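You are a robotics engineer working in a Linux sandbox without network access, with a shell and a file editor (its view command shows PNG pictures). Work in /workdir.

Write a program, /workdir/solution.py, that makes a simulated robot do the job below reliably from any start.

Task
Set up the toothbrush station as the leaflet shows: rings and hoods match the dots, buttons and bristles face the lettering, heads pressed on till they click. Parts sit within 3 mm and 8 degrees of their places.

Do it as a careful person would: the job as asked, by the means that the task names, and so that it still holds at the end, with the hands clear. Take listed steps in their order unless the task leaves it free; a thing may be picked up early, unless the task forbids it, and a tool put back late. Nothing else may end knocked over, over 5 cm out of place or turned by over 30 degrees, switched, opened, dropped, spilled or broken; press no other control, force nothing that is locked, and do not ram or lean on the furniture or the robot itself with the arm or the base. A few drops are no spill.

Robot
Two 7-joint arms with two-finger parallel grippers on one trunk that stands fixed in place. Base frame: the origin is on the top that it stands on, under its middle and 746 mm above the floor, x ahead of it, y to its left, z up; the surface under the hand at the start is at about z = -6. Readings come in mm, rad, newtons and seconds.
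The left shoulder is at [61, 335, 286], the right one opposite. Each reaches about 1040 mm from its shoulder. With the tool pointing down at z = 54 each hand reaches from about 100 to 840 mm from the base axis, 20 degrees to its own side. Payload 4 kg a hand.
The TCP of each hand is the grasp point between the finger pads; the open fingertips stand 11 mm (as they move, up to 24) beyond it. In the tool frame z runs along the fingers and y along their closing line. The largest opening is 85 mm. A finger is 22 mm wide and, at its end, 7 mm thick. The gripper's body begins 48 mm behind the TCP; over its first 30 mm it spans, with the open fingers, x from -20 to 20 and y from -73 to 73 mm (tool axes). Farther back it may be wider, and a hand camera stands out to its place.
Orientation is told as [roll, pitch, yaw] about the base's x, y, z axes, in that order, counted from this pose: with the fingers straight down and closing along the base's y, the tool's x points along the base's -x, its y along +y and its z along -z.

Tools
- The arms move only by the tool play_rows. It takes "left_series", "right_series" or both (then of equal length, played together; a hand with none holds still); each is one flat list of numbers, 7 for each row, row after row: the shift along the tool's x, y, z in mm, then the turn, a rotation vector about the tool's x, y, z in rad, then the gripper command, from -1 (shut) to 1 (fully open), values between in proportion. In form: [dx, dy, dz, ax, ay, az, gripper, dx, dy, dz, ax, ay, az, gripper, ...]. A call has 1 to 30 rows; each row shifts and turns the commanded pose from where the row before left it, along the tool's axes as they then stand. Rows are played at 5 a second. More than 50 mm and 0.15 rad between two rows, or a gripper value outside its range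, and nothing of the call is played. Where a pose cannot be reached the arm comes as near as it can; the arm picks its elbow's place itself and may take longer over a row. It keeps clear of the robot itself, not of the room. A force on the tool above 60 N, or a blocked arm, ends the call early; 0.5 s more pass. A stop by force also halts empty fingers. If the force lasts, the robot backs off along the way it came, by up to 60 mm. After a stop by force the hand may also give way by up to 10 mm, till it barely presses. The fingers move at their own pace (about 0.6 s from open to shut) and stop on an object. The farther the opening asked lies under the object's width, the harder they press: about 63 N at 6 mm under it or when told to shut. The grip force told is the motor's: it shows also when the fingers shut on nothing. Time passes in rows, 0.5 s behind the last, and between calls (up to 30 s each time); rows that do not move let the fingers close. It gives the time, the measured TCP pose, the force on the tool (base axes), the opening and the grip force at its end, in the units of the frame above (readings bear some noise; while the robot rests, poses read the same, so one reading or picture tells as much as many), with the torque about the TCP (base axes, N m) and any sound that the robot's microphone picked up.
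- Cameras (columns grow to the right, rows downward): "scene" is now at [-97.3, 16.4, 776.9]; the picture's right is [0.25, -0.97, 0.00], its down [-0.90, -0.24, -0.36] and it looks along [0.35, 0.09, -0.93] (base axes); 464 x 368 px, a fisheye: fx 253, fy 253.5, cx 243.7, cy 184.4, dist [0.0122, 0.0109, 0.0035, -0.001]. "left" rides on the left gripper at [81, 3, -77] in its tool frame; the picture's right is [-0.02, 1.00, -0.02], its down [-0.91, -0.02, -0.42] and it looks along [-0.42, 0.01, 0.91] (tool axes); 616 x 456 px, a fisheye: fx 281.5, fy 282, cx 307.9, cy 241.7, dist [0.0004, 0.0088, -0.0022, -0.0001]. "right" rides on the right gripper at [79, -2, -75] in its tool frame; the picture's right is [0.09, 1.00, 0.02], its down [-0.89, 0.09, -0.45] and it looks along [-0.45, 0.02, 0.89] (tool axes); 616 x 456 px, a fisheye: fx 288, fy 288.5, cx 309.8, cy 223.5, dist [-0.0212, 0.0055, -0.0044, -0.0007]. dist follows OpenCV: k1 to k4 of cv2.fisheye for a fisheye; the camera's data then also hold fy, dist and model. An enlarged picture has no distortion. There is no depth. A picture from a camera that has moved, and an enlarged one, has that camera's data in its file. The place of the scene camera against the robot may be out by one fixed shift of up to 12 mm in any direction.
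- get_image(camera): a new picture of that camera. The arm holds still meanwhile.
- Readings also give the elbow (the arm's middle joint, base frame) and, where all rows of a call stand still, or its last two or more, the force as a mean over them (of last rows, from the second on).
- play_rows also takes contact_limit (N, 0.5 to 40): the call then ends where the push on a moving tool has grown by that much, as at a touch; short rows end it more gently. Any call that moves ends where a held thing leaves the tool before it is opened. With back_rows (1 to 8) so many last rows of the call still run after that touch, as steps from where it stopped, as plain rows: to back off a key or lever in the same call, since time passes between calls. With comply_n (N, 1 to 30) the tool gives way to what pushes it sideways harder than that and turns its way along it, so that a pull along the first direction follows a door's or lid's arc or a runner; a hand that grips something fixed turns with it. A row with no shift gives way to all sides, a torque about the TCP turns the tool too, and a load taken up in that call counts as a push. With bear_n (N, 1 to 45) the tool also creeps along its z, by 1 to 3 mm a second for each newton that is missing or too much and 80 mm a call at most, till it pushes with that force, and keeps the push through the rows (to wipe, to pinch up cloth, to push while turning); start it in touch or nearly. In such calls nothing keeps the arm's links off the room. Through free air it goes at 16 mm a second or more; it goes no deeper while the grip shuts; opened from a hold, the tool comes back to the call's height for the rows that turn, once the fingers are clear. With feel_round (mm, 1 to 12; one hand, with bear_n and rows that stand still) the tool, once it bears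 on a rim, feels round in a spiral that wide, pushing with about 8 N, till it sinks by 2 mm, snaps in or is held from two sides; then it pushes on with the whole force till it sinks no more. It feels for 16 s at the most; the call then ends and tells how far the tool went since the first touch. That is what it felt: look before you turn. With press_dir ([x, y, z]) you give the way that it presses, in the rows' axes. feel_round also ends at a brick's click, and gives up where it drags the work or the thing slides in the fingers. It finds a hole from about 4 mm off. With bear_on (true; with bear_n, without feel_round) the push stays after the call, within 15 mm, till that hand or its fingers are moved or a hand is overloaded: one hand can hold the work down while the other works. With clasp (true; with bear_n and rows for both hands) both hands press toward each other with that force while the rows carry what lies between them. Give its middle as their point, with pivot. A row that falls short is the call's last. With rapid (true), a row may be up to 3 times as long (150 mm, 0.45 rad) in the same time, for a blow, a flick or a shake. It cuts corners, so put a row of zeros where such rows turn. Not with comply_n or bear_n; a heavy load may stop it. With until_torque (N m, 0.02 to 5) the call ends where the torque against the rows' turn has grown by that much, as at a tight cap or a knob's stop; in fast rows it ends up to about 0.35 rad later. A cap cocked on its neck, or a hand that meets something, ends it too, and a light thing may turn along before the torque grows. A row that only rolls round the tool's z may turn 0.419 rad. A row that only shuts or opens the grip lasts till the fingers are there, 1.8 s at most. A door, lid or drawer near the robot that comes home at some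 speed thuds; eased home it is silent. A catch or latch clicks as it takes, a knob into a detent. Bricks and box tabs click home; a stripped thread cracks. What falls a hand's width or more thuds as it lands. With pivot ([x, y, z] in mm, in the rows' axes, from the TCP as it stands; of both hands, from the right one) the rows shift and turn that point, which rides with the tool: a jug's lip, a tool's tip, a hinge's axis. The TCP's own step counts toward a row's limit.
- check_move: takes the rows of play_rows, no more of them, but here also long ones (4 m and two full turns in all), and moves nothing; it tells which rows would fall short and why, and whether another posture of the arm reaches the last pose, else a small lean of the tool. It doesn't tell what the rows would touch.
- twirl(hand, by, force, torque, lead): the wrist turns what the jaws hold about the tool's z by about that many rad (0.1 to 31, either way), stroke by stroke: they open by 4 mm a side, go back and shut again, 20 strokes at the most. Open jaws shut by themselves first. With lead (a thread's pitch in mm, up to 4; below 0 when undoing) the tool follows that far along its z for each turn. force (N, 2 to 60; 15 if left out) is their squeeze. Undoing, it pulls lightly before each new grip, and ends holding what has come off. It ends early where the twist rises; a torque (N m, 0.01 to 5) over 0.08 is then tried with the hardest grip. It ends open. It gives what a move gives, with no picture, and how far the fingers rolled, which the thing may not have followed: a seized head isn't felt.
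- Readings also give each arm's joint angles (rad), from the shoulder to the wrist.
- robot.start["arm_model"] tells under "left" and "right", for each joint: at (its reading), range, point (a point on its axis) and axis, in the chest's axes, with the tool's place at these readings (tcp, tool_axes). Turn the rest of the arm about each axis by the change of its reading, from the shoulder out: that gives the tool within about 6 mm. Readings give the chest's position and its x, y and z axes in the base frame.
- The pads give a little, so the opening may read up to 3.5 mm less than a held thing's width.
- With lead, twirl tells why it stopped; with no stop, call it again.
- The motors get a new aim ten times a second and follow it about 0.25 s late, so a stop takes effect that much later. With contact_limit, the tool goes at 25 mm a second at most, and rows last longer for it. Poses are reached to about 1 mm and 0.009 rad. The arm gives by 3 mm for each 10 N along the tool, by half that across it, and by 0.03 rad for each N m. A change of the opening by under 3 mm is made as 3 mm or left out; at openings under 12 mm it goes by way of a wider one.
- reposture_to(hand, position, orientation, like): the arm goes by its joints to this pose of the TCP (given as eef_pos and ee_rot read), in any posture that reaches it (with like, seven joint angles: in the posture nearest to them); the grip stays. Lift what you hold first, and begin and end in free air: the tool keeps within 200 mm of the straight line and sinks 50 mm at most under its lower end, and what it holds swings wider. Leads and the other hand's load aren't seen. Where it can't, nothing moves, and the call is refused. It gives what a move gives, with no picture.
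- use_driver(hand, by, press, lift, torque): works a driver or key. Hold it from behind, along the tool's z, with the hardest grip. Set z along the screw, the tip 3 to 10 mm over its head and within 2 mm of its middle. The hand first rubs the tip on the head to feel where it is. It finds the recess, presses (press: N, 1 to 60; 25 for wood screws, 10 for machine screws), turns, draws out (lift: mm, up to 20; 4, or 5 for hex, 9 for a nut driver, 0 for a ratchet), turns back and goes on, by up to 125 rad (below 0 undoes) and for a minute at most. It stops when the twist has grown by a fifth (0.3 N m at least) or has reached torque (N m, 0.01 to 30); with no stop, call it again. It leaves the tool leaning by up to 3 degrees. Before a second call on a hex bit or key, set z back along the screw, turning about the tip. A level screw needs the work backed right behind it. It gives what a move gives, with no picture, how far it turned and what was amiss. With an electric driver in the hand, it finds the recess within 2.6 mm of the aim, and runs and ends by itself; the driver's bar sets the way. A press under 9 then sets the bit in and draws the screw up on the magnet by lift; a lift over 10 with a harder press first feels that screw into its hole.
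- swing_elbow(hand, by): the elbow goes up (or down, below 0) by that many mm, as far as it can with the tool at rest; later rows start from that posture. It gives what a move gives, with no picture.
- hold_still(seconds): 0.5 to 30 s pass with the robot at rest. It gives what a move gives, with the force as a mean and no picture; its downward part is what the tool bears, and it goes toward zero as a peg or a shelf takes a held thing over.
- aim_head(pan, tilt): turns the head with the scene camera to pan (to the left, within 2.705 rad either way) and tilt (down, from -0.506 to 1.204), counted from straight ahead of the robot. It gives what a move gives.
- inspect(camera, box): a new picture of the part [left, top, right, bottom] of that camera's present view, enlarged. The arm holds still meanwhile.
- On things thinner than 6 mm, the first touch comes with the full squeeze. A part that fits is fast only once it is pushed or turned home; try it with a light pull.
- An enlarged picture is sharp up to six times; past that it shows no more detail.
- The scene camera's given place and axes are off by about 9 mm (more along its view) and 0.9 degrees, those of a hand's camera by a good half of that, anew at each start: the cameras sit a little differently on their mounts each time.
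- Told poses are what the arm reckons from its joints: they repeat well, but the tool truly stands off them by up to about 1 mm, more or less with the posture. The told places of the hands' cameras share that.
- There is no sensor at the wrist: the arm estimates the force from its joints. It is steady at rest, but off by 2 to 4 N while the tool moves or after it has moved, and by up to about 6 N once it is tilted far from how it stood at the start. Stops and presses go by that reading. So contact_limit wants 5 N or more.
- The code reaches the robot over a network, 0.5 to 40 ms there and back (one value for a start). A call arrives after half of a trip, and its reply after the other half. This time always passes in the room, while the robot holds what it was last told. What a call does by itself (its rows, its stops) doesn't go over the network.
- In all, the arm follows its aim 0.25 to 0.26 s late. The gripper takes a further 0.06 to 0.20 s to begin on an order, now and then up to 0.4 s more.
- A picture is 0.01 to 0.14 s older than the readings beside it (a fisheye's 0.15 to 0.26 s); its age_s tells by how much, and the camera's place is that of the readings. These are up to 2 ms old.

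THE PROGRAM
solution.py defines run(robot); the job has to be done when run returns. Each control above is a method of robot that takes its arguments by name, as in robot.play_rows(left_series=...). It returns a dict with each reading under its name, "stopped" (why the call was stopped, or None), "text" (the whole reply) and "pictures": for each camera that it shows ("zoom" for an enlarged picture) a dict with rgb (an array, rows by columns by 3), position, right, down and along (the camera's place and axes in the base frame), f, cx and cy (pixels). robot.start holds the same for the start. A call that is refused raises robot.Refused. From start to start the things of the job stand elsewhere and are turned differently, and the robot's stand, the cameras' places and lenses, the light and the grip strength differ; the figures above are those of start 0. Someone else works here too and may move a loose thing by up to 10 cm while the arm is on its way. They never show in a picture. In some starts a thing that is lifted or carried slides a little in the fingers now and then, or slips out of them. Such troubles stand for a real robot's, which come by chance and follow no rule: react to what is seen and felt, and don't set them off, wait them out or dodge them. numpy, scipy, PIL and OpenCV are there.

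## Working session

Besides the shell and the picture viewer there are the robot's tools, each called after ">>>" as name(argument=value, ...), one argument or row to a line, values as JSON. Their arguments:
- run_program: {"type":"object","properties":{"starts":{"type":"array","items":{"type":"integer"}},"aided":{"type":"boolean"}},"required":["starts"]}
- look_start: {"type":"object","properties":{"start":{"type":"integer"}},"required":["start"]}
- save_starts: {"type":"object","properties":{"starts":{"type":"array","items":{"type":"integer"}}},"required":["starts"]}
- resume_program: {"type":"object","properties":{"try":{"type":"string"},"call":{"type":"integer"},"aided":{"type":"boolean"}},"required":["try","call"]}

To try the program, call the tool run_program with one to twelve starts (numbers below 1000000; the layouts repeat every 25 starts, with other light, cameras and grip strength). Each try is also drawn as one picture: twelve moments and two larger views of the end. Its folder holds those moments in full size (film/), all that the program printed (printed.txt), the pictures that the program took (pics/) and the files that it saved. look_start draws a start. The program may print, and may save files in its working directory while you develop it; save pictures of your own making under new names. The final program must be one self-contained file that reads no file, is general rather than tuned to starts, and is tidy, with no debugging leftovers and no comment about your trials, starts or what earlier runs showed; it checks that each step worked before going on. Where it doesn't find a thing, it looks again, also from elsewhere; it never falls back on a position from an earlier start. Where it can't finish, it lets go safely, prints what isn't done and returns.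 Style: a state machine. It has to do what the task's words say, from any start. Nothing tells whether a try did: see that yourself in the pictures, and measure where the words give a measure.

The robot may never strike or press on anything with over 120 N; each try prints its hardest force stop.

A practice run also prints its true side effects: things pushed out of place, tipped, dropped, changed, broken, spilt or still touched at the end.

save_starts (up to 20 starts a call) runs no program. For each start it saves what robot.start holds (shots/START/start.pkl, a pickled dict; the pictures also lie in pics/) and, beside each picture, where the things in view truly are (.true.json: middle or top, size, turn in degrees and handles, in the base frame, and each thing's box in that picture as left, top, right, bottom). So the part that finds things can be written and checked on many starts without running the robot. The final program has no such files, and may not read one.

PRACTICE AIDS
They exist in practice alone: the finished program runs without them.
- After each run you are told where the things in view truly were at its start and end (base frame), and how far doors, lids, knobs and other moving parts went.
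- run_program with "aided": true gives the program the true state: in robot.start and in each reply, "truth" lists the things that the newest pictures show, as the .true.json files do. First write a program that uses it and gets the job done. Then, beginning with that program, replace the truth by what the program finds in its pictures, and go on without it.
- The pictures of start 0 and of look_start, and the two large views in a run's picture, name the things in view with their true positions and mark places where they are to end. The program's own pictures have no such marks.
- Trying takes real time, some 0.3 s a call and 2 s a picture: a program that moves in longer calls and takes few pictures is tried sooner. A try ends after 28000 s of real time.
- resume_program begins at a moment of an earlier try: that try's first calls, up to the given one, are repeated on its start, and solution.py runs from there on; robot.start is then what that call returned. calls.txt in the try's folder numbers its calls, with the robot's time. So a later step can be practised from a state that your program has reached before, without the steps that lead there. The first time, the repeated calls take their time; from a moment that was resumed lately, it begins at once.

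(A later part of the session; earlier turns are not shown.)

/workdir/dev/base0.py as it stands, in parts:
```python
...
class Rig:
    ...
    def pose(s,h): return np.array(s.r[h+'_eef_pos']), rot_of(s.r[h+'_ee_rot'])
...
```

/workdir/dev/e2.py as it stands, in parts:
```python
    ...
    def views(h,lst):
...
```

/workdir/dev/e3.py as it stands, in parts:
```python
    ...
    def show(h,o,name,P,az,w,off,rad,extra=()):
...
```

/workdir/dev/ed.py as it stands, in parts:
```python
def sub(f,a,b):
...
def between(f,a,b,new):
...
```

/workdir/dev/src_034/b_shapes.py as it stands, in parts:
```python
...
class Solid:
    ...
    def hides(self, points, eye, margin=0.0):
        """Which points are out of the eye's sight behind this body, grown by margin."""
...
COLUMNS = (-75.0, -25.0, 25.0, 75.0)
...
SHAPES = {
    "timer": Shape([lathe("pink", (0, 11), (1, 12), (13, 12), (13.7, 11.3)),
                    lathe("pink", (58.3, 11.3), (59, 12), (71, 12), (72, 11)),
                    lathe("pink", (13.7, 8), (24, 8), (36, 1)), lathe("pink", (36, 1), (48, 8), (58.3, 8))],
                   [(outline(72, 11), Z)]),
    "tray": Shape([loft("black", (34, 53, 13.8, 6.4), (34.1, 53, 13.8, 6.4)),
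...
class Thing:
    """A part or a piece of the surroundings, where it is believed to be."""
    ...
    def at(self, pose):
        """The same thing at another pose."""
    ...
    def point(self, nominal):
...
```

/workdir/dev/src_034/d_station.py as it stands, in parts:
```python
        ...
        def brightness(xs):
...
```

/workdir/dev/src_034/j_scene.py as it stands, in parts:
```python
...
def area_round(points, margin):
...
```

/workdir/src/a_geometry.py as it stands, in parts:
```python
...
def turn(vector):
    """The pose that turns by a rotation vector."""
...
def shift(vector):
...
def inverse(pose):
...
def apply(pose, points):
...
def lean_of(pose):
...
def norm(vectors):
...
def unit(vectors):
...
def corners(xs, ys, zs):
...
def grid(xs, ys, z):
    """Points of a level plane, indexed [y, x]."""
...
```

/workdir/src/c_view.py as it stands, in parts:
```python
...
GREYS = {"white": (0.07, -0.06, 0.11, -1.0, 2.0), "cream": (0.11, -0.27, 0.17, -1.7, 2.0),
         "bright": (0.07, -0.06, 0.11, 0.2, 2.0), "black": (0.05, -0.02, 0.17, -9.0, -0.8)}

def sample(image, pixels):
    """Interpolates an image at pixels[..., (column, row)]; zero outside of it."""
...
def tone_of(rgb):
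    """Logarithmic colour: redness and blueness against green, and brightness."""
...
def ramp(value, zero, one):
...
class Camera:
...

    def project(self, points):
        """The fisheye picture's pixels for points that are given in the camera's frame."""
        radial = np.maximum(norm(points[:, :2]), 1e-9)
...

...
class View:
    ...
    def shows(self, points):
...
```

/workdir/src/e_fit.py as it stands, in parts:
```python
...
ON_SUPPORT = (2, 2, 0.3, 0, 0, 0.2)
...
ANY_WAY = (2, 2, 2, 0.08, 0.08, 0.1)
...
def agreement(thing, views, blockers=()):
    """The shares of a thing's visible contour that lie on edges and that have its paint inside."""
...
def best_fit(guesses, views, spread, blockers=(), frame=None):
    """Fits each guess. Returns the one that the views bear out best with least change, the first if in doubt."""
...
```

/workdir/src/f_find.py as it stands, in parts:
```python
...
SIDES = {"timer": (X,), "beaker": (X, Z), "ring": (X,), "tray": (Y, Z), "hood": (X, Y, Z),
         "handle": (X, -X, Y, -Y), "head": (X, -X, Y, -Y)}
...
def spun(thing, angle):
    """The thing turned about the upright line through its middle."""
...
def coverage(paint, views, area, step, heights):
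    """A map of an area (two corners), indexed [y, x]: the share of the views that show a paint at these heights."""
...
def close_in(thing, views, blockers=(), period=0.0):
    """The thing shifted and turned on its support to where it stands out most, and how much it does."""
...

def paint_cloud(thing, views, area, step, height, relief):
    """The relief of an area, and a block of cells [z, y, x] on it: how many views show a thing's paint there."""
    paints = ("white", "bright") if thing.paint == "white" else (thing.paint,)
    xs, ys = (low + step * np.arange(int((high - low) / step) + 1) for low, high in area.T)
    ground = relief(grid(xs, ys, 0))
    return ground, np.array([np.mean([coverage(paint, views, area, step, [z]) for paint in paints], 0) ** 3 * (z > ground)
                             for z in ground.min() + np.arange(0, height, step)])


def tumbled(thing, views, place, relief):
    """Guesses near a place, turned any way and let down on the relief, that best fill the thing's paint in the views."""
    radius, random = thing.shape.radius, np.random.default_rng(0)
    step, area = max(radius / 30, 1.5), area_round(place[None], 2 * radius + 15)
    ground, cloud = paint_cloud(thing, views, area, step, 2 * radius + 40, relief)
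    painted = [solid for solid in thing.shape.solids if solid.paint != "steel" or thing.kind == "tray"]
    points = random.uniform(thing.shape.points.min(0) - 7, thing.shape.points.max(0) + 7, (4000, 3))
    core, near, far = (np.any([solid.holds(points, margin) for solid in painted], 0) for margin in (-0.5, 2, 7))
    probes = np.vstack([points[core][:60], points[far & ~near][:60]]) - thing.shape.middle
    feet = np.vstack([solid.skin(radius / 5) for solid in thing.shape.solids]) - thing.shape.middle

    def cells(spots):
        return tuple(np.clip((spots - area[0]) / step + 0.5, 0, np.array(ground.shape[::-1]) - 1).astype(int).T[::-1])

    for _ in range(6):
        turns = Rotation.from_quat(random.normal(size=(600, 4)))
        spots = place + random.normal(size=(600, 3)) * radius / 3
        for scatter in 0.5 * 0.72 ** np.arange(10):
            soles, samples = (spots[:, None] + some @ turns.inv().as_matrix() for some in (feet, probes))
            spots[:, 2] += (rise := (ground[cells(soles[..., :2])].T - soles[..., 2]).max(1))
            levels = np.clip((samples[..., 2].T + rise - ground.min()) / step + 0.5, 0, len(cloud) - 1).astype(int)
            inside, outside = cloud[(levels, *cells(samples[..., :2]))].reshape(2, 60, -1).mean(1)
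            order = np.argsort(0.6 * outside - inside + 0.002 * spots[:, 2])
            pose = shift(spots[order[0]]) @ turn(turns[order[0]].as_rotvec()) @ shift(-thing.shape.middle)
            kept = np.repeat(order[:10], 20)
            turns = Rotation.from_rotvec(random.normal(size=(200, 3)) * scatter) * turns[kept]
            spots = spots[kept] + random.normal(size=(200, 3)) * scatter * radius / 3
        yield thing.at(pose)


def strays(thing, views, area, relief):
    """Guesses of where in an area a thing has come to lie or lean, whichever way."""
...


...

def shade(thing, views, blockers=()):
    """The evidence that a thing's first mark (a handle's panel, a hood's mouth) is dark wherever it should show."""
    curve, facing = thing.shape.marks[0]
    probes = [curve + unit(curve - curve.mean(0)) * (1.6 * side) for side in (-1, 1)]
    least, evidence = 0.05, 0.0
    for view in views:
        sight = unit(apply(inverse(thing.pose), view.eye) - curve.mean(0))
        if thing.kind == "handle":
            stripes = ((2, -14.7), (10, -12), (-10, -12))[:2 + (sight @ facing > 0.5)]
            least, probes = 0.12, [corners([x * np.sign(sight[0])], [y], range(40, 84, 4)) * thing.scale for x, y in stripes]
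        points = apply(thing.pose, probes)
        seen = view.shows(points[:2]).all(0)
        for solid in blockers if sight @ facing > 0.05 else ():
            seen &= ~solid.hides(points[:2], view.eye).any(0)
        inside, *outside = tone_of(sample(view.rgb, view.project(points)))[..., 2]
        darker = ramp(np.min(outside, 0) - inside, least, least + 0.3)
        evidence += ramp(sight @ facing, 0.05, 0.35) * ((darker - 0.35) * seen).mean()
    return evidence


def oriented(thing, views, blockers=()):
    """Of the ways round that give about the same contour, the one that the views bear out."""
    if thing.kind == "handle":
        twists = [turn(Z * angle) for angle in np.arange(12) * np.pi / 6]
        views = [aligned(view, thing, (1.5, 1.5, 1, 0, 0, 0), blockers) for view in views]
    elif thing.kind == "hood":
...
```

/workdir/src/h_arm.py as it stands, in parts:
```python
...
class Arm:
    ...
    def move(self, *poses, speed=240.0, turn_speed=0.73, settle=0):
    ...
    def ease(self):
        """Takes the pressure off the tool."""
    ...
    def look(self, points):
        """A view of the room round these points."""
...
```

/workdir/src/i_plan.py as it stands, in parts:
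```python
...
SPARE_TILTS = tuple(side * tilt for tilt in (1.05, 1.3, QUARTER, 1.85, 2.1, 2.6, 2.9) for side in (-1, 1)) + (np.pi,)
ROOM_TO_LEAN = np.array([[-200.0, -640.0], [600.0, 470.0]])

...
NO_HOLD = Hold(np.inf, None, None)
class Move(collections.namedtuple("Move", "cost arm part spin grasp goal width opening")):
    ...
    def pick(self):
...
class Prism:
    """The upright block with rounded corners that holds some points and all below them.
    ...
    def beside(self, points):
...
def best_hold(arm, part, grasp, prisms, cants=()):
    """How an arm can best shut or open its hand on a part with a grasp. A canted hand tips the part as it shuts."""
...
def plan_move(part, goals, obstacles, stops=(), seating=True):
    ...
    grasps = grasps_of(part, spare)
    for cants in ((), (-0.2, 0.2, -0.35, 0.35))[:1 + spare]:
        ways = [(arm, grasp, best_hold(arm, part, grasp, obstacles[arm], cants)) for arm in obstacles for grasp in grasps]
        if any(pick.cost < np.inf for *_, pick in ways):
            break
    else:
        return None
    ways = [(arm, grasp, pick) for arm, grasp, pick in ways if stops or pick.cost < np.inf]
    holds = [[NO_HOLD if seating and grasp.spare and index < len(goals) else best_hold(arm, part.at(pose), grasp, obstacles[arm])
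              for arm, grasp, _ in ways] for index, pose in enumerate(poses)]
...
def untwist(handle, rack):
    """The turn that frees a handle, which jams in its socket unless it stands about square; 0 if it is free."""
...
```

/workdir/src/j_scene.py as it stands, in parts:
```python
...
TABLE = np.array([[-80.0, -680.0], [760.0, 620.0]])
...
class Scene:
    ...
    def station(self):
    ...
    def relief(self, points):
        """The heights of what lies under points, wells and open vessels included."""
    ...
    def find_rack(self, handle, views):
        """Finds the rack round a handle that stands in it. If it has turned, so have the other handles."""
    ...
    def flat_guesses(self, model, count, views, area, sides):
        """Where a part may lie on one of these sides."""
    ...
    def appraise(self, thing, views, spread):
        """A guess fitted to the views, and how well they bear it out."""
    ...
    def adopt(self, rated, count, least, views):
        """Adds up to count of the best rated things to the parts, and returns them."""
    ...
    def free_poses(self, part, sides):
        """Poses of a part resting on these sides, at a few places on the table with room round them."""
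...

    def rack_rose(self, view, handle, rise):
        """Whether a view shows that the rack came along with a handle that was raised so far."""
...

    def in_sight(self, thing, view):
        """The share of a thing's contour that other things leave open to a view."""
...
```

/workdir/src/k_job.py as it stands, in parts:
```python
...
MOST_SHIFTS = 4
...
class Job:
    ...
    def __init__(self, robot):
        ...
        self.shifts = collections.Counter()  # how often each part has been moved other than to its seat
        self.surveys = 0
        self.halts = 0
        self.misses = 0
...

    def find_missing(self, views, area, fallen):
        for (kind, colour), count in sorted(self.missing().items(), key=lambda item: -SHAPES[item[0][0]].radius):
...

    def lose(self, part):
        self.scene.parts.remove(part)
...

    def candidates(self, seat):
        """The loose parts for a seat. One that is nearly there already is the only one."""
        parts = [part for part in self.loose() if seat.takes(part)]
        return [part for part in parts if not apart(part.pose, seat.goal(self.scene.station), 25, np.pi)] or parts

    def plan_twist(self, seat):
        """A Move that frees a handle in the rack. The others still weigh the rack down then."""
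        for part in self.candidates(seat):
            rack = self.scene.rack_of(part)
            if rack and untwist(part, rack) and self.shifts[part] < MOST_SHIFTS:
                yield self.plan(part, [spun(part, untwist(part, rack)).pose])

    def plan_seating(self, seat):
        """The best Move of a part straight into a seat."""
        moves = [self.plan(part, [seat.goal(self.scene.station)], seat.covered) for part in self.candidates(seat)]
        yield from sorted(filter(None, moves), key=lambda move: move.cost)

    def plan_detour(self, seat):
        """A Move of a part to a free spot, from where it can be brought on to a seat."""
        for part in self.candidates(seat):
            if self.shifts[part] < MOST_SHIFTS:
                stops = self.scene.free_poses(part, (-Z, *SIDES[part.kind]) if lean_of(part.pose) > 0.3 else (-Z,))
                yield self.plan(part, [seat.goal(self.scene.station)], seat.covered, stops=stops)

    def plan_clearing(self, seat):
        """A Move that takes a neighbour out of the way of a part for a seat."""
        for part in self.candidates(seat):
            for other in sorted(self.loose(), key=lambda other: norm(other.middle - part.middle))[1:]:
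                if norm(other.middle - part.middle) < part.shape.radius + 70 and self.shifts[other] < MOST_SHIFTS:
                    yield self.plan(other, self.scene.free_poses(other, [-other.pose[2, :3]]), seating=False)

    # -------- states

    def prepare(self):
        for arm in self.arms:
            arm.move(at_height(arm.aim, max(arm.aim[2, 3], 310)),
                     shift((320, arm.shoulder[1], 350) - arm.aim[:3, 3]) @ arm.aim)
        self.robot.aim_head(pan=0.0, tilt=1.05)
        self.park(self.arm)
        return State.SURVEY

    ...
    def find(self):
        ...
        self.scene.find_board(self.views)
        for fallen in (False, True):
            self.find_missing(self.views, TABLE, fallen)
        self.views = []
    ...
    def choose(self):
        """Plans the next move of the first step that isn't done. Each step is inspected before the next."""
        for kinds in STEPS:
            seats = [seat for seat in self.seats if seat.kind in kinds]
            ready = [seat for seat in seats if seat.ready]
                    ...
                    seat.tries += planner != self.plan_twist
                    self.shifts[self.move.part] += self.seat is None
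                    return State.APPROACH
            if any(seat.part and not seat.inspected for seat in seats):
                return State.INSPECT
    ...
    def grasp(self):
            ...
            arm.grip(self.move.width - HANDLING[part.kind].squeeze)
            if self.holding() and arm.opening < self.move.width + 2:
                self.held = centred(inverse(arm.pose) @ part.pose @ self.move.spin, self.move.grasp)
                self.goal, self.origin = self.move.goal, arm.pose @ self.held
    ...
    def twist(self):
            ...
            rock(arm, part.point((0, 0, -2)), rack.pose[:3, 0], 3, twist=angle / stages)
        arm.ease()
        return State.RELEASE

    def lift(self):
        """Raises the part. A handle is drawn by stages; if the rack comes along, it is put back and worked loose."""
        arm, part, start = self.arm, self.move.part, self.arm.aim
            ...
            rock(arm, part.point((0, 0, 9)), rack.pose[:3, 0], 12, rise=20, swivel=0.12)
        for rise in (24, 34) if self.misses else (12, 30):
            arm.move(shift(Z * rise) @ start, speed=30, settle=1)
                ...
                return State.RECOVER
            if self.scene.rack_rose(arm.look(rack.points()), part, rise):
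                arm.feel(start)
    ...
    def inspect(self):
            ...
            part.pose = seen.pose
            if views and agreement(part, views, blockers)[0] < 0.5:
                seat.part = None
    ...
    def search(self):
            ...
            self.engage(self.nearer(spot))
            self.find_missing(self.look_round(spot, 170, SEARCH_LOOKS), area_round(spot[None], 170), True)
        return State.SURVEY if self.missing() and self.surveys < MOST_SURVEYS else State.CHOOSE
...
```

View /workdir/pics/a.png

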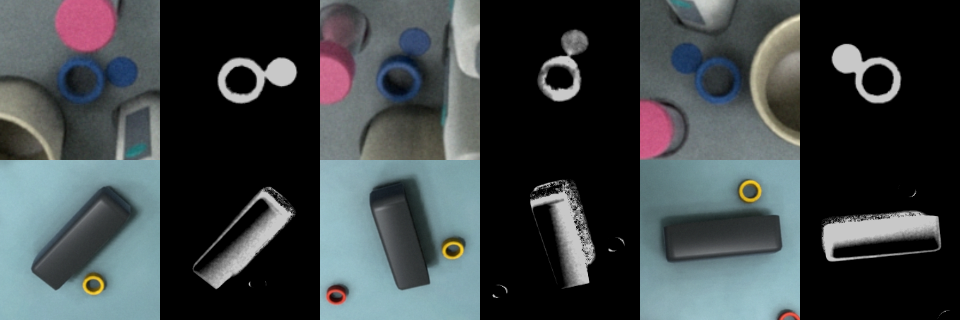

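```bash
cd /workdir && python - <<'E'
import sys; sys.path.insert(0,'dev')
from ed import *
sub('src/c_view.py','''         "bright": (0.07, -0.06, 0.11, 0.2, 2.0), "black": (0.05, -0.02, 0.17, -9.0, -0.8)}''','''         "bright": (0.07, -0.06, 0.11, 0.2, 2.0), "black": (0.05, -0.02, 0.17, -9.0, -0.8),
         "dark": (0.05, -0.02, 0.13, -9.0, -0.3)}''')
between('src/f_find.py','def paint_cloud','def strays','''def paint_cloud(thing, views, area, step, height, relief):
    """The relief of an area, and a block of cells [z, y, x] on it: how many views show a thing's paint there."""
    paints = {"white": ("white", "bright"), "black": ("black", "dark")}.get(thing.paint, [thing.paint])
    xs, ys = (low + step * np.arange(int((high - low) / step) + 1) for low, high in area.T)
    ground = relief(grid(xs, ys, 0))
    return ground, np.array([np.mean([coverage(paint, views, area, step, [z]) for paint in paints], 0) ** 3 * (z > ground)
                             for z in ground.min() + np.arange(0, height, step)])


def probes_of(thing, count, random):
    """Points of a thing's frame: so many within its painted bulk, and as many just outside it."""
    bulk = [solid for solid in thing.shape.solids if thing.kind != "handle" or solid.paint == "white"]
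    points = random.uniform(thing.shape.points.min(0) - 7, thing.shape.points.max(0) + 7, (100 * count, 3))
    bore = 7.4 * thing.scale if thing.kind == "ring" else -np.inf
    core, near, far = (np.any([solid.holds(points, margin) for solid in bulk], 0) & (norm(points[:, :2]) > bore - margin)
                       for margin in (-0.5, 2, 7))
    return np.array([points[core][:count], points[far & ~near][:count]])


def tumbled(thing, views, place, relief):
    """Guesses near a place, turned any way and let down on the relief, that best fill the thing's paint in the views."""
    radius, random = thing.shape.radius, np.random.default_rng(0)
    step, area = max(radius / 30, 1.5), area_round(place[None], 2 * radius + 20)
    ground, cloud = paint_cloud(thing, views, area, step, 2 * radius + 40, relief)
    probes = probes_of(thing, 60, random)
    centre = probes[0].mean(0)
    skin = np.vstack([solid.skin(radius / 5) for solid in thing.shape.solids])

    def cells(points, turns, spots):
        points = spots[:, None] + (points.reshape(-1, 3) - centre) @ turns.inv().as_matrix()
        indices = (points - (*area[0], ground.min()))[..., ::-1] / step + 0.5
        return points[..., 2].T, tuple(np.clip(indices, 0, np.array(cloud.shape) - 1).astype(int).T)

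    for _ in range(5):
        turns = Rotation.from_quat(random.normal(size=(600, 4)))
        spots = place + random.normal(size=(600, 3)) * (radius / 3 + 8)
        for scatter in 0.5 * 0.75 ** np.arange(12):
            heights, indices = cells(skin, turns, spots)
            spots[:, 2] += (ground[indices[1:]] - heights).max(0)
            inside, outside = cloud[cells(probes, turns, spots)[1]].reshape(*probes.shape[:2], -1).mean(1)
            kept = np.repeat(np.argsort(0.6 * outside - inside + 0.002 * spots[:, 2])[:10], 20)
            best = shift(spots[kept[0]]) @ turn(turns[kept[0]].as_rotvec())
            turns = Rotation.from_rotvec(random.normal(size=(len(kept), 3)) * scatter) * turns[kept]
            spots = spots[kept] + random.normal(size=(len(kept), 3)) * scatter * radius / 3
        yield from (thing.at(best @ turn(Y * flip) @ shift(-centre)) for flip in (0, np.pi))


''')
between('src/f_find.py','def shade(thing','def oriented','''def shade(thing, views, blockers=()):
    """The evidence that a thing's first mark (a handle's panel, a hood's mouth) is dark wherever it should show.

    Both ends of a lying hood are dark, but only its mouth is uneven."""
    curve, facing = thing.shape.marks[0]
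    probes = [curve + unit(curve - curve.mean(0)) * (1.6 * side) for side in (-1, 1)]
    least, evidence = 0.05, 0.0
    for view in views:
        sight = unit(apply(inverse(thing.pose), view.eye) - curve.mean(0))
        if thing.kind == "handle":
            stripes = ((2, -14.7), (10, -12), (-10, -12))[:2 + (sight @ facing > 0.5)]
            least, probes = 0.12, [corners([x * np.sign(sight[0])], [y], range(40, 84, 4)) * thing.scale for x, y in stripes]
        points = apply(thing.pose, probes)
        seen = view.shows(points[:2]).all(0)
        for solid in blockers if sight @ facing > 0.05 else ():
            seen &= ~solid.hides(points[:2], view.eye).any(0)
        inside, *outside = view.brightness(points)
        darker = ramp(np.min(outside, 0) - inside, least, least + 0.3)
        if thing.kind == "hood" and abs(thing.pose[2, 2]) < 0.7:
            darker = ramp(view.brightness(thing.point(grid(range(-6, 7), range(-7, 8), 0))).std(), 0.11, 0.25) * seen.all()
        evidence += ramp(sight @ facing, 0.05, 0.35) * ((darker - 0.35) * seen).mean()
    return evidence


''')
sub('src/c_view.py','''    def project(self, points):
        image''','''    def brightness(self, points):
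        return tone_of(sample(self.rgb, self.project(points)))[..., 2]

    def project(self, points):
        image''')
between('src/k_job.py','    def find_missing','    def lose','''    def find_missing(self, views, area):
        """Looks for the missing parts in views: first for those that stand or lie flat, then for any other."""
        scene, rated = self.scene, collections.defaultdict(list)
        for stage, least in enumerate((0.95, 0.95, 0.72)):
            for (kind, colour), count in sorted(self.missing().items(), key=lambda item: -SHAPES[item[0][0]].radius):
                model = Thing(kind, scene.station.scale, np.eye(4), colour)
                if stage < 2:
                    sides = SIDES[kind] if stage else (-Z, *SIDES[kind]) if kind == "hood" else (-Z,)
                    guesses, spread = scene.flat_guesses(model, count, views, area, sides), ON_SUPPORT
                else:
                    guesses, spread = strays(model, views, area, scene.relief), ANY_WAY
                rated[kind, colour] += [scene.appraise(guess, views, spread) for guess in guesses if not scene.taken(guess)]
                for part in scene.adopt(rated[kind, colour], count, least, views):
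                    if kind == "handle" and lean_of(part.pose) < 0.1 and not scene.rack_of(part):
                        scene.find_rack(part, views)

''')
sub('src/k_job.py','''        for fallen in (False, True):
            self.find_missing(self.views, TABLE, fallen)''','''        self.find_missing(self.views, TABLE)''')
sub('src/k_job.py','area_round(spot[None], 170), True)','area_round(spot[None], 170))')
# ---- rack
between('src/j_scene.py','    def rack_rose','    def in_sight','''    def rack_rose(self, views, handle, rise):
        """Whether views show that the rack came along with a handle that was raised so far."""
        rack, foot = self.props["rack"], handle.pose[:3, 3]
        ends = rack.point([(-112, 0, 0), (112, 0, 0)])
        hinge = ends[norm(ends - foot).argmax()]
        tipped = shift(hinge) @ turn(np.cross(foot - hinge, Z) * rise / norm(foot - hinge) ** 2) @ shift(-hinge)
        blockers = self.blockers(rack) + [solid for view in views for solid in view.screens]
        guesses = [close_in(rack.at(change @ rack.pose), views, blockers)[0] for change in (np.eye(4), tipped, shift(Z * rise))]
        seen = best_fit([rack, *guesses], views, (2, 2, 1, 0.02, 0.01, 0.03), blockers, shift(foot))
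        return (apply(seen.pose @ inverse(rack.pose), foot) - foot)[2] > rise / 2

''')
sub('src/k_job.py','''        for rise in (24, 34) if self.misses else (12, 30):''','''        for rise in (24 if self.misses else 12, 40):''')
sub('src/k_job.py','self.scene.rack_rose(arm.look(rack.points()), part, rise)','self.scene.rack_rose([either.look(rack.points()) for either in self.arms], part, rise)')
between('src/k_job.py','    def candidates','    # -------- states','''    def candidates(self, seat):
        """The loose parts for a seat. One that lies across it or is nearly in it is the only one."""
        spot = seat.goal(self.scene.station)[:3, 3]
        parts = [part for part in self.loose() if seat.takes(part)]
        return [part for part in parts if Prism(part.points()).beside(spot) < 15 and part.top > spot[2]] or parts

    def jam(self, part):
        rack = self.scene.rack_of(part) if part.kind == "handle" else None
        return untwist(part, rack) if rack else 0.0

    def plan_twist(self, seat):
        """A Move that frees a handle in the rack, while the others still weigh that down. A stubborn one waits for room."""
        parts = self.candidates(seat)
        for part in parts:
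            if self.jam(part) and self.shifts[part] < 2 * (1 + len(COLUMNS) - len(parts)):
                yield self.plan(part, [spun(part, self.jam(part)).pose])

    def plan_seating(self, seat):
        """The best Move of a part straight into a seat."""
        moves = [self.plan(part, [seat.goal(self.scene.station)], seat.covered) for part in self.candidates(seat)]
        yield from sorted(filter(None, moves), key=lambda move: (abs(self.jam(move.part)), move.cost))

    def plan_detour(self, seat):
        """A Move of a part to a free spot, from where it can be brought on to a seat."""
        for part in self.candidates(seat):
            stops = self.scene.free_poses(part, (-Z, *SIDES[part.kind]) if lean_of(part.pose) > 0.3 else (-Z,))
            yield self.plan(part, [seat.goal(self.scene.station)], seat.covered, stops=stops)

    def plan_clearing(self, seat):
        """A Move that takes a neighbour out of the way of a part for a seat; at need one that is seated already."""
        movable = [part for part in self.loose() if not self.scene.rack_of(part)]
        movable += [other.part for other in self.seats if other.part and other.kind in ("timer", "tray", "beaker")]
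        for part in self.candidates(seat):
            near = [other for other in movable if other is not part and self.shifts[other] < MOST_SHIFTS
                    and norm(other.middle - part.middle) < part.shape.radius + other.shape.radius + 60]
            spots = self.scene.free_poses(part, (-Z, *SIDES[part.kind]))[::5]
            for others in (*itertools.combinations(near, 1), *itertools.combinations(near, 2)):
                if self.plan(part, spots, *others, seating=False):
                    yield from (self.plan(other, self.scene.free_poses(other, [-other.pose[2, :3]]), seating=False)
                                for other in others)

''')
sub('src/k_job.py','''        for kinds in STEPS:
            seats''','''        for kinds in (self.pressing, *STEPS):
            seats''')
sub('src/k_job.py','''                    self.shifts[self.move.part] += self.seat is None
''','''                    self.shifts[self.move.part] += self.seat is None
                    self.pressing = kinds if planner == self.plan_clearing else ()
''')
sub('src/k_job.py','''        self.surveys = 0
''','''        self.pressing = ()       # the step for which room has just been made
        self.surveys = 0
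''')
sub('src/k_job.py','''            if self.holding() and arm.opening < self.move.width + 2:
''','''            if self.holding() and arm.opening < self.move.width + 2 + 20 * lean_of(self.move.spin):
                for seat in self.seats:
                    seat.part = None if seat.part is part else seat.part
''')
sub('src/k_job.py','''        arm.ease()
        return State.RELEASE

    def lift''','''        arm.ease()
        arm.failed.append(self.move.pick)
        return State.RELEASE

    def lift''')
sub('src/k_job.py','''            if views and agreement(part, views, blockers)[0] < 0.5:''','''            if views and agreement(part, views, blockers)[0] < (0.5 if seat.holds(part, station) or seat.below else 0.72):''')
# ---- tight grasps
sub('src/i_plan.py','''    for cants in ((), (-0.2, 0.2, -0.35, 0.35))[:1 + spare]:
        ways = [(arm, grasp, best_hold(arm, part, grasp, obstacles[arm], cants)) for arm in obstacles for grasp in grasps]
        if any(pick.cost < np.inf for *_, pick in ways):
            break
    else:
        return None
    ways = [(arm, grasp, pick) for arm, grasp, pick in ways if stops or pick.cost < np.inf]
''','''    off_centre = [grasp._replace(pose=grasp.pose @ shift(X * x), spare=True) for grasp in grasps for x in (-6, 6)]
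    for some, cants in ((grasps, ()), (off_centre, ()), (grasps, CANTS))[:3 if spare else 1]:
        ways = [(arm, grasp, best_hold(arm, part, grasp, obstacles[arm], cants)) for arm in obstacles for grasp in some]
        ways = [(arm, grasp, pick) for arm, grasp, pick in ways if pick.cost < np.inf]
        if ways:
            break
    else:
        return None
    ways += [(arm, grasp, NO_HOLD) for arm in obstacles for grasp in grasps
             if stops and not any(arm is way[0] and grasp is way[1] for way in ways)]
''')
sub('src/i_plan.py','''ROOM_TO_LEAN =''','''CANTS = (-0.2, 0.2, -0.35, 0.35)
ROOM_TO_LEAN =''')
E
./seg.sh 034_start32 1066 1079 | tail -n 5; ./calls.sh 034_start32 1075 1079 175 | grep '^   #' | sed 's/ q \[[^]]*\]//';  ./seg.sh 034_start26 815 831 | tail -n 4; ./calls.sh 034_start26 827 831 175 | grep '^   #' | sed 's/ q \[[^]]*\]//'; grep -h board runs/034_start32/log.txt runs/034_start26/log.txt | sed -n '1p;$p'; cat dev/t19.py; cat dev/t14.py
```

```text
#1068  * track red ring True [ 0.3 0.9 -0.1] -0.0° [0.9 0.9] TRUTH-err [ 0.2 0.9 -0.6] -0.0° tilt 0
== #1068 green ring right cost 16.9 tilt 0.2 0.0 w 20.9 39 grasp [ 0. -2.0 27.4] (288.7 -246.9 -8.5 | 0.0° lean 0.0°) cpu 3.3
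#1072  * track green ring True [-0.7 0.1 -0.0] 0.0° [0.7 0.9 ] TRUTH-err [-0. 0.2 -1.2] 0.0° tilt 0
#1074  * track green ring True [-0.0 -0.5 0.0] 0.0° [0.9 0.9] TRUTH-err [-0.1 -0.4 -1.2] 0.0° tilt 0
!! grasp -> SEARCH #1079 green ring ['green ring']
   #1075 1545.5 play 1  r [290.1, -246.4, 34.9] [0.199, 0.002, 1.834] F [-0.3, 1.1, 1.4] Tz 0.1 o 39.2 0.1  
   #1076 1546.8 play 4 {'contact_limit': 8} r [290.4, -246.8, 19.5] [0.201, 0.003, 1.834] F [0.5, 0.8, 5.7] Tz 0.18 o 39.6 0.9  
   #1077 1547.9 play 1  r [291.8, -246.3, 23.0] [0.206, 0.007, 1.832] F [1.1, 2.6, 16.7] Tz 0.09 o 17.6 0.6  
   #1078 1549.7 play 1  r [291.5, -246.5, 23.2] [0.209, 0.009, 1.831] F [0.4, 1.6, 0.2] Tz 0.18 o 39.6 0.1  
   #1079 1550.7 play 2  r [289.9, -247.7, 34.8] [0.197, 0.004, 1.833] F [0.3, 1.3, 1.2] Tz 0.05 o 39.6 0.1  
== #820 blue hood right cost 20.1 tilt 0.4 0.2 w 22.6 36 grasp [-3.2 -0.1 30.0] (198.6 -358.2 -2.2 | 49.2° lean 0.0°) cpu 2.5
#824  * track blue hood True [ 0.3 0.7 -0.0] -0.2° [0.7 0.7] TRUTH-err [-0.1 0.6 0.4] -0.0° tilt 0
#826  * track blue hood True [0.0 0. 0.0] 0.0° [0.9 0.6] TRUTH-err [-0. 0.5 0.4] -0.0° tilt 0
!! grasp -> SEARCH #831 blue hood ['blue hood']
   #827 1417.6 play 1  r [203.0, -357.5, 66.1] [0.349, 0.244, 0.853] F [2.9, 1.2, 0.1] Tz 0.29 o 36.0 0.0  ['stops so far: 1, the harde
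   #828 1419.7 play 8 {'contact_limit': 8} r [203.8, -357.6, 28.8] [0.348, 0.244, 0.853] F [2.2, 1.0, 5.3] Tz 0.26 o 36.0 0.1  ['stops 
   #829 1421.5 play 1  r [204.9, -358.0, 31.5] [0.342, 0.251, 0.853] F [6.4, 2.2, 12.3] Tz 0.15 o 24.8 69.6  ['stops so far: 1, the har
   #830 1423.4 play 1  r [204.9, -358.2, 31.8] [0.342, 0.251, 0.851] F [2.0, 1.6, -1.0] Tz 0.22 o 36.0 0.0  ['stops so far: 1, the hard
   #831 1424.7 play 4  r [203.9, -357.4, 67.1] [0.347, 0.244, 0.854] F [0.6, 0.7, -2.0] Tz 0.0 o 36.0 0.2  ['stops so far: 1, the harde
 = board (302.3 -363.2 -8.5 | 96.0° lean 0.0°) [0.96 1.   1.  ] 
 = board (220.0 -490.0 -2.4 | 90.0° lean 0.0°) [0.93 1.01 1.  ] 
from lib import *
def ps(P): return '(%.0f %.0f %.0f %.0f° lean %.0f)'%(*P[:3,3],np.degrees(yaw_of(P)),np.degrees(lean_of(P)))
def dry(j,most=30,show=True):
    out=[]
    for k in range(most):
        for s in j.seats: s.inspected=True
        j.examined=set(j.scene.parts); j.surveys=99
        t=time.time(); r=j.choose(); m=j.move
        if r.name!='APPROACH': break
        tw=j.scene.rack_of(m.part.at(m.goal)) is not None
        out.append('%s%s:%s%.0f/%.1f,%.1f[%.0fs]'%('' if j.seat else 'TW-' if tw else 'DET-',m.part.kind,m.arm.name[0],m.cost-5,np.pi-lean_of(m.pick),np.pi-lean_of(m.goal@m.grasp),time.time()-t)+('' if j.seat or tw else ps(m.goal)))
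        m.part.pose=m.goal
        if j.seat: j.seat.part=m.part
    left=[str(s) for s in j.seats if not s.part]
    if show: print(' '.join(out).replace('[0s]',''),'LEFT',left)
    return out,left
def first(run): return job(run,min(int(f.split('job')[-1][:4]) for f in glob.glob(f'/workdir/runs/{run}/job*')))
if __name__=='__main__':
    for a in sys.argv[1:]:
        run,_,n=a.partition(':'); print(a); j=job(run,int(n)) if n else first(run); j.shifts.clear()
        for s in j.seats: s.tries=0
        for a in j.arms: a.failed=[]
        dry(j)
from lib import *
def ps(t): return '(%.0f %.0f %.0f° s%.3f)'%(*t.middle[:2],np.degrees(yaw_of(t.pose)),t.scale)
def prep(run):
    V=load(run,['wide','tile','cal','SURVEY','CALIBRATE'],range(130)); cams={}
    for v in V: v.camera=cams.setdefault(v.camera.name,v.camera)
    st=next(s for s in(find_station(v,28) for v in V[::-1]) if s)
    for r in(20,5): S=read_dots(V,st,r); st,e=fit_cameras(S,st)
    balance(V,st); T=[]
    for v in V:
        for t in v.truth or []:
            if not any(u['name']==t['name'] and norm(np.array(u['centre'])-t['centre'])<4 for u in T): T.append(t)
    print(run,len(V),len(S),'%.2f'%e,st.pose[:3,3],'%.3f'%st.scale,[t['foot_top_z'][0] for t in T if 'timer' in t['name']],dot_colours(S))
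    return V,T,st
def report(sc,found,n,T):
    out=[]
    for g in found:
        c=[tthing(t,g.scale) for t in T if t['name'].endswith(str(g))]
        if not c: out.append('?'); continue
        t=min(c,key=lambda t:norm(g.middle-t.middle))
        out.append('%.1f'%norm(g.middle-t.middle)+('/%.0f°'%np.degrees(wrap(yaw_of(g.pose)-yaw_of(t.pose),2*np.pi/SYMMETRY[g.kind])) if SYMMETRY[g.kind]<3 else '')+('L%.1f'%lean_of(g.pose) if lean_of(g.pose)>.2 else ''))
    rest=[r for r,t in sc.rated if all(norm(t.middle-g.middle)>13 for g in found)]
    return ' '.join(out)+' %.2f>%.2f'%(min([r for r,t in sc.rated if t in found]+[9]),max(rest+[0]))+(' MISSING' if len(found)<n else '')
if __name__=='__main__':
  for run in sys.argv[1:]:
    V,T,st=prep(run); sc=Scene(st,[(61,335,286),(61,-335,286)]); t0=time.time()
    sc.find_leaflet(V); sc.find_board(V); print('leaflet',ps(sc.props['leaflet']),'board',(sc.props['board'].scale*(110,75,0))[:2],end=' | ')
    for kind,col,n in[('handle',None,4),('beaker',None,2),('timer',None,1),('tray',None,1),('head',None,4)]+[(k,c,1) for k in('hood','ring') for c in('red','yellow','green','blue')]:
        f=sc.find_parts(kind,col,n,V,TABLE,(-Z,*SIDES[kind]) if kind=='hood' else(-Z,)); print(col or '',kind,report(sc,f,n,T),end=' |')
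        if kind=='handle': sc.find_rack(f[0],V); print('rack',ps(sc.props['rack']),[bool(sc.rack_of(h)) for h in f],end='')
    print(' %.0fs'%(time.time()-t0))
```

```bash
cd /workdir && ls && wc -l src/*.py && ls dev && cat build.py && cat rep.py | head -60
```

```text
build.py
calls.sh
dev
lg.sh
mont.py
pics
rep.py
rep.sh
res.sh
runs
seg.sh
shots
solution.py
src
start0
   133 src/a_geometry.py
   165 src/b_shapes.py
   134 src/c_view.py
   113 src/d_station.py
   168 src/e_fit.py
   197 src/f_find.py
    56 src/g_hand.py
   210 src/h_arm.py
   240 src/i_plan.py
   206 src/j_scene.py
   598 src/k_job.py
  2220 total
aimshow.py
at.py
b1.py
b10.py
b11.py
b12.py
b2.py
b3.py
b4.py
b5.py
b6.py
b7.py
b8.py
b9.py
base0.py
big0.pkl
big1.pkl
big2.pkl
big3.pkl
big4.pkl
big5.pkl
big6.pkl
big7.pkl
big8.pkl
big9.pkl
cal0.pkl
cal1.pkl
cal1.py
cal2.pkl
cal3.pkl
cal4.pkl
cal5.pkl
cal6.pkl
cal7.pkl
cal8.pkl
cal9.pkl
drop.py
e1.py
e10.py
e2.py
e3.py
e4.py
e5.py
e6.py
e7.py
e8.py
e9.py
ed.py
hook.py
lib.py
mc.py
meas.py
meas2.py
meas3.py
pk.py
resume.py
show.py
src_030
src_034
t1.py
t10.py
t11.py
t12.py
t13.py
t14.py
t15.py
t16.py
t17.py
t18.py
t19.py
t2.py
t20.py
t21.py
t22.py
t23.py
t24.py
t25.py
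t3.py
t4.py
t5.py
t6.py
t7.py
t8.py
t9.py
why.py
import glob,sys
parts=[open(f).read().rstrip('\n') for f in sorted(glob.glob('/workdir/src/*.py'))+sys.argv[1:]]
open('/workdir/solution.py','w').write('\n\n\n'.join(parts)+'\n')
import runpy
assert callable(runpy.run_path('/workdir/solution.py')['run'])
import sys,re,glob
for d in sorted(glob.glob('/workdir/runs/%s*'%sys.argv[1])):
    print('##',d[14:]); out=[]
    for l in open(d+'/log.txt'):
        l=l.rstrip()
        if '!!' not in l and not l.startswith('wall') and 'REFUSED' not in l and 'Error' not in l: continue
        l=re.sub(r'(\d)\.\d*',r'\1',l.replace('!! ','').replace(' !!','')); l=re.sub(r' +',' ',l)
        l=re.sub(r"EXC (\w+) (#\d+) Halted \['FORCED DROP (.*)'\]",r'DROP\2\3',l)
        l=re.sub(r"EXC (\w+) (#\d+) Halted .*left the tool.*",r'SLIP \1\2',l)
        l=re.sub(r"EXC (\w+) (#\d+) Halted .*out of reach.*?\(row \d+: ([^;]*);.*",r'REACH \1\2 \3',l)
        l=re.sub(r' TRUTH-err \[ ?-?[01] -?[01] -?[01] ?\] \S+ tilt',' t',l).replace('TRUTH-err','ERR')
        l=re.sub(r'== (#\d+) (.*) DETOUR (\w)\w+ cost (\d+).*',r'DET\1 \2 \3\4',l)
        l=re.sub(r'(\w+) -> (\w+) (#\d+).*',r'\1>\2\3',l).replace('° lean ','/').replace('°','')
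        l=re.sub(r'\* inspect (.*) BAD (\[.*?\] \S+) .*',r'BAD \1\2',l)
        if l.startswith('recover>SEARCH'): continue
        k=re.sub(r'#\d+','',l)
        if out and out[-1][0]==k: out[-1][2]+=1
        elif 'missing' in l and any(o[0]==k for o in out) or '>SURVEY' in l and any('>SURVEY' in o[0] for o in out[-3:]): pass
        else: out.append([k,l.strip(),1])
    s='; '.join(l[:130]+('x%d'%n)*(n>1) for k,l,n in out)
    print(re.sub(r'; (DROP|SLIP)',r'\n\1',s)[:int(sys.argv[2]) if len(sys.argv)>2 else 2500])
```

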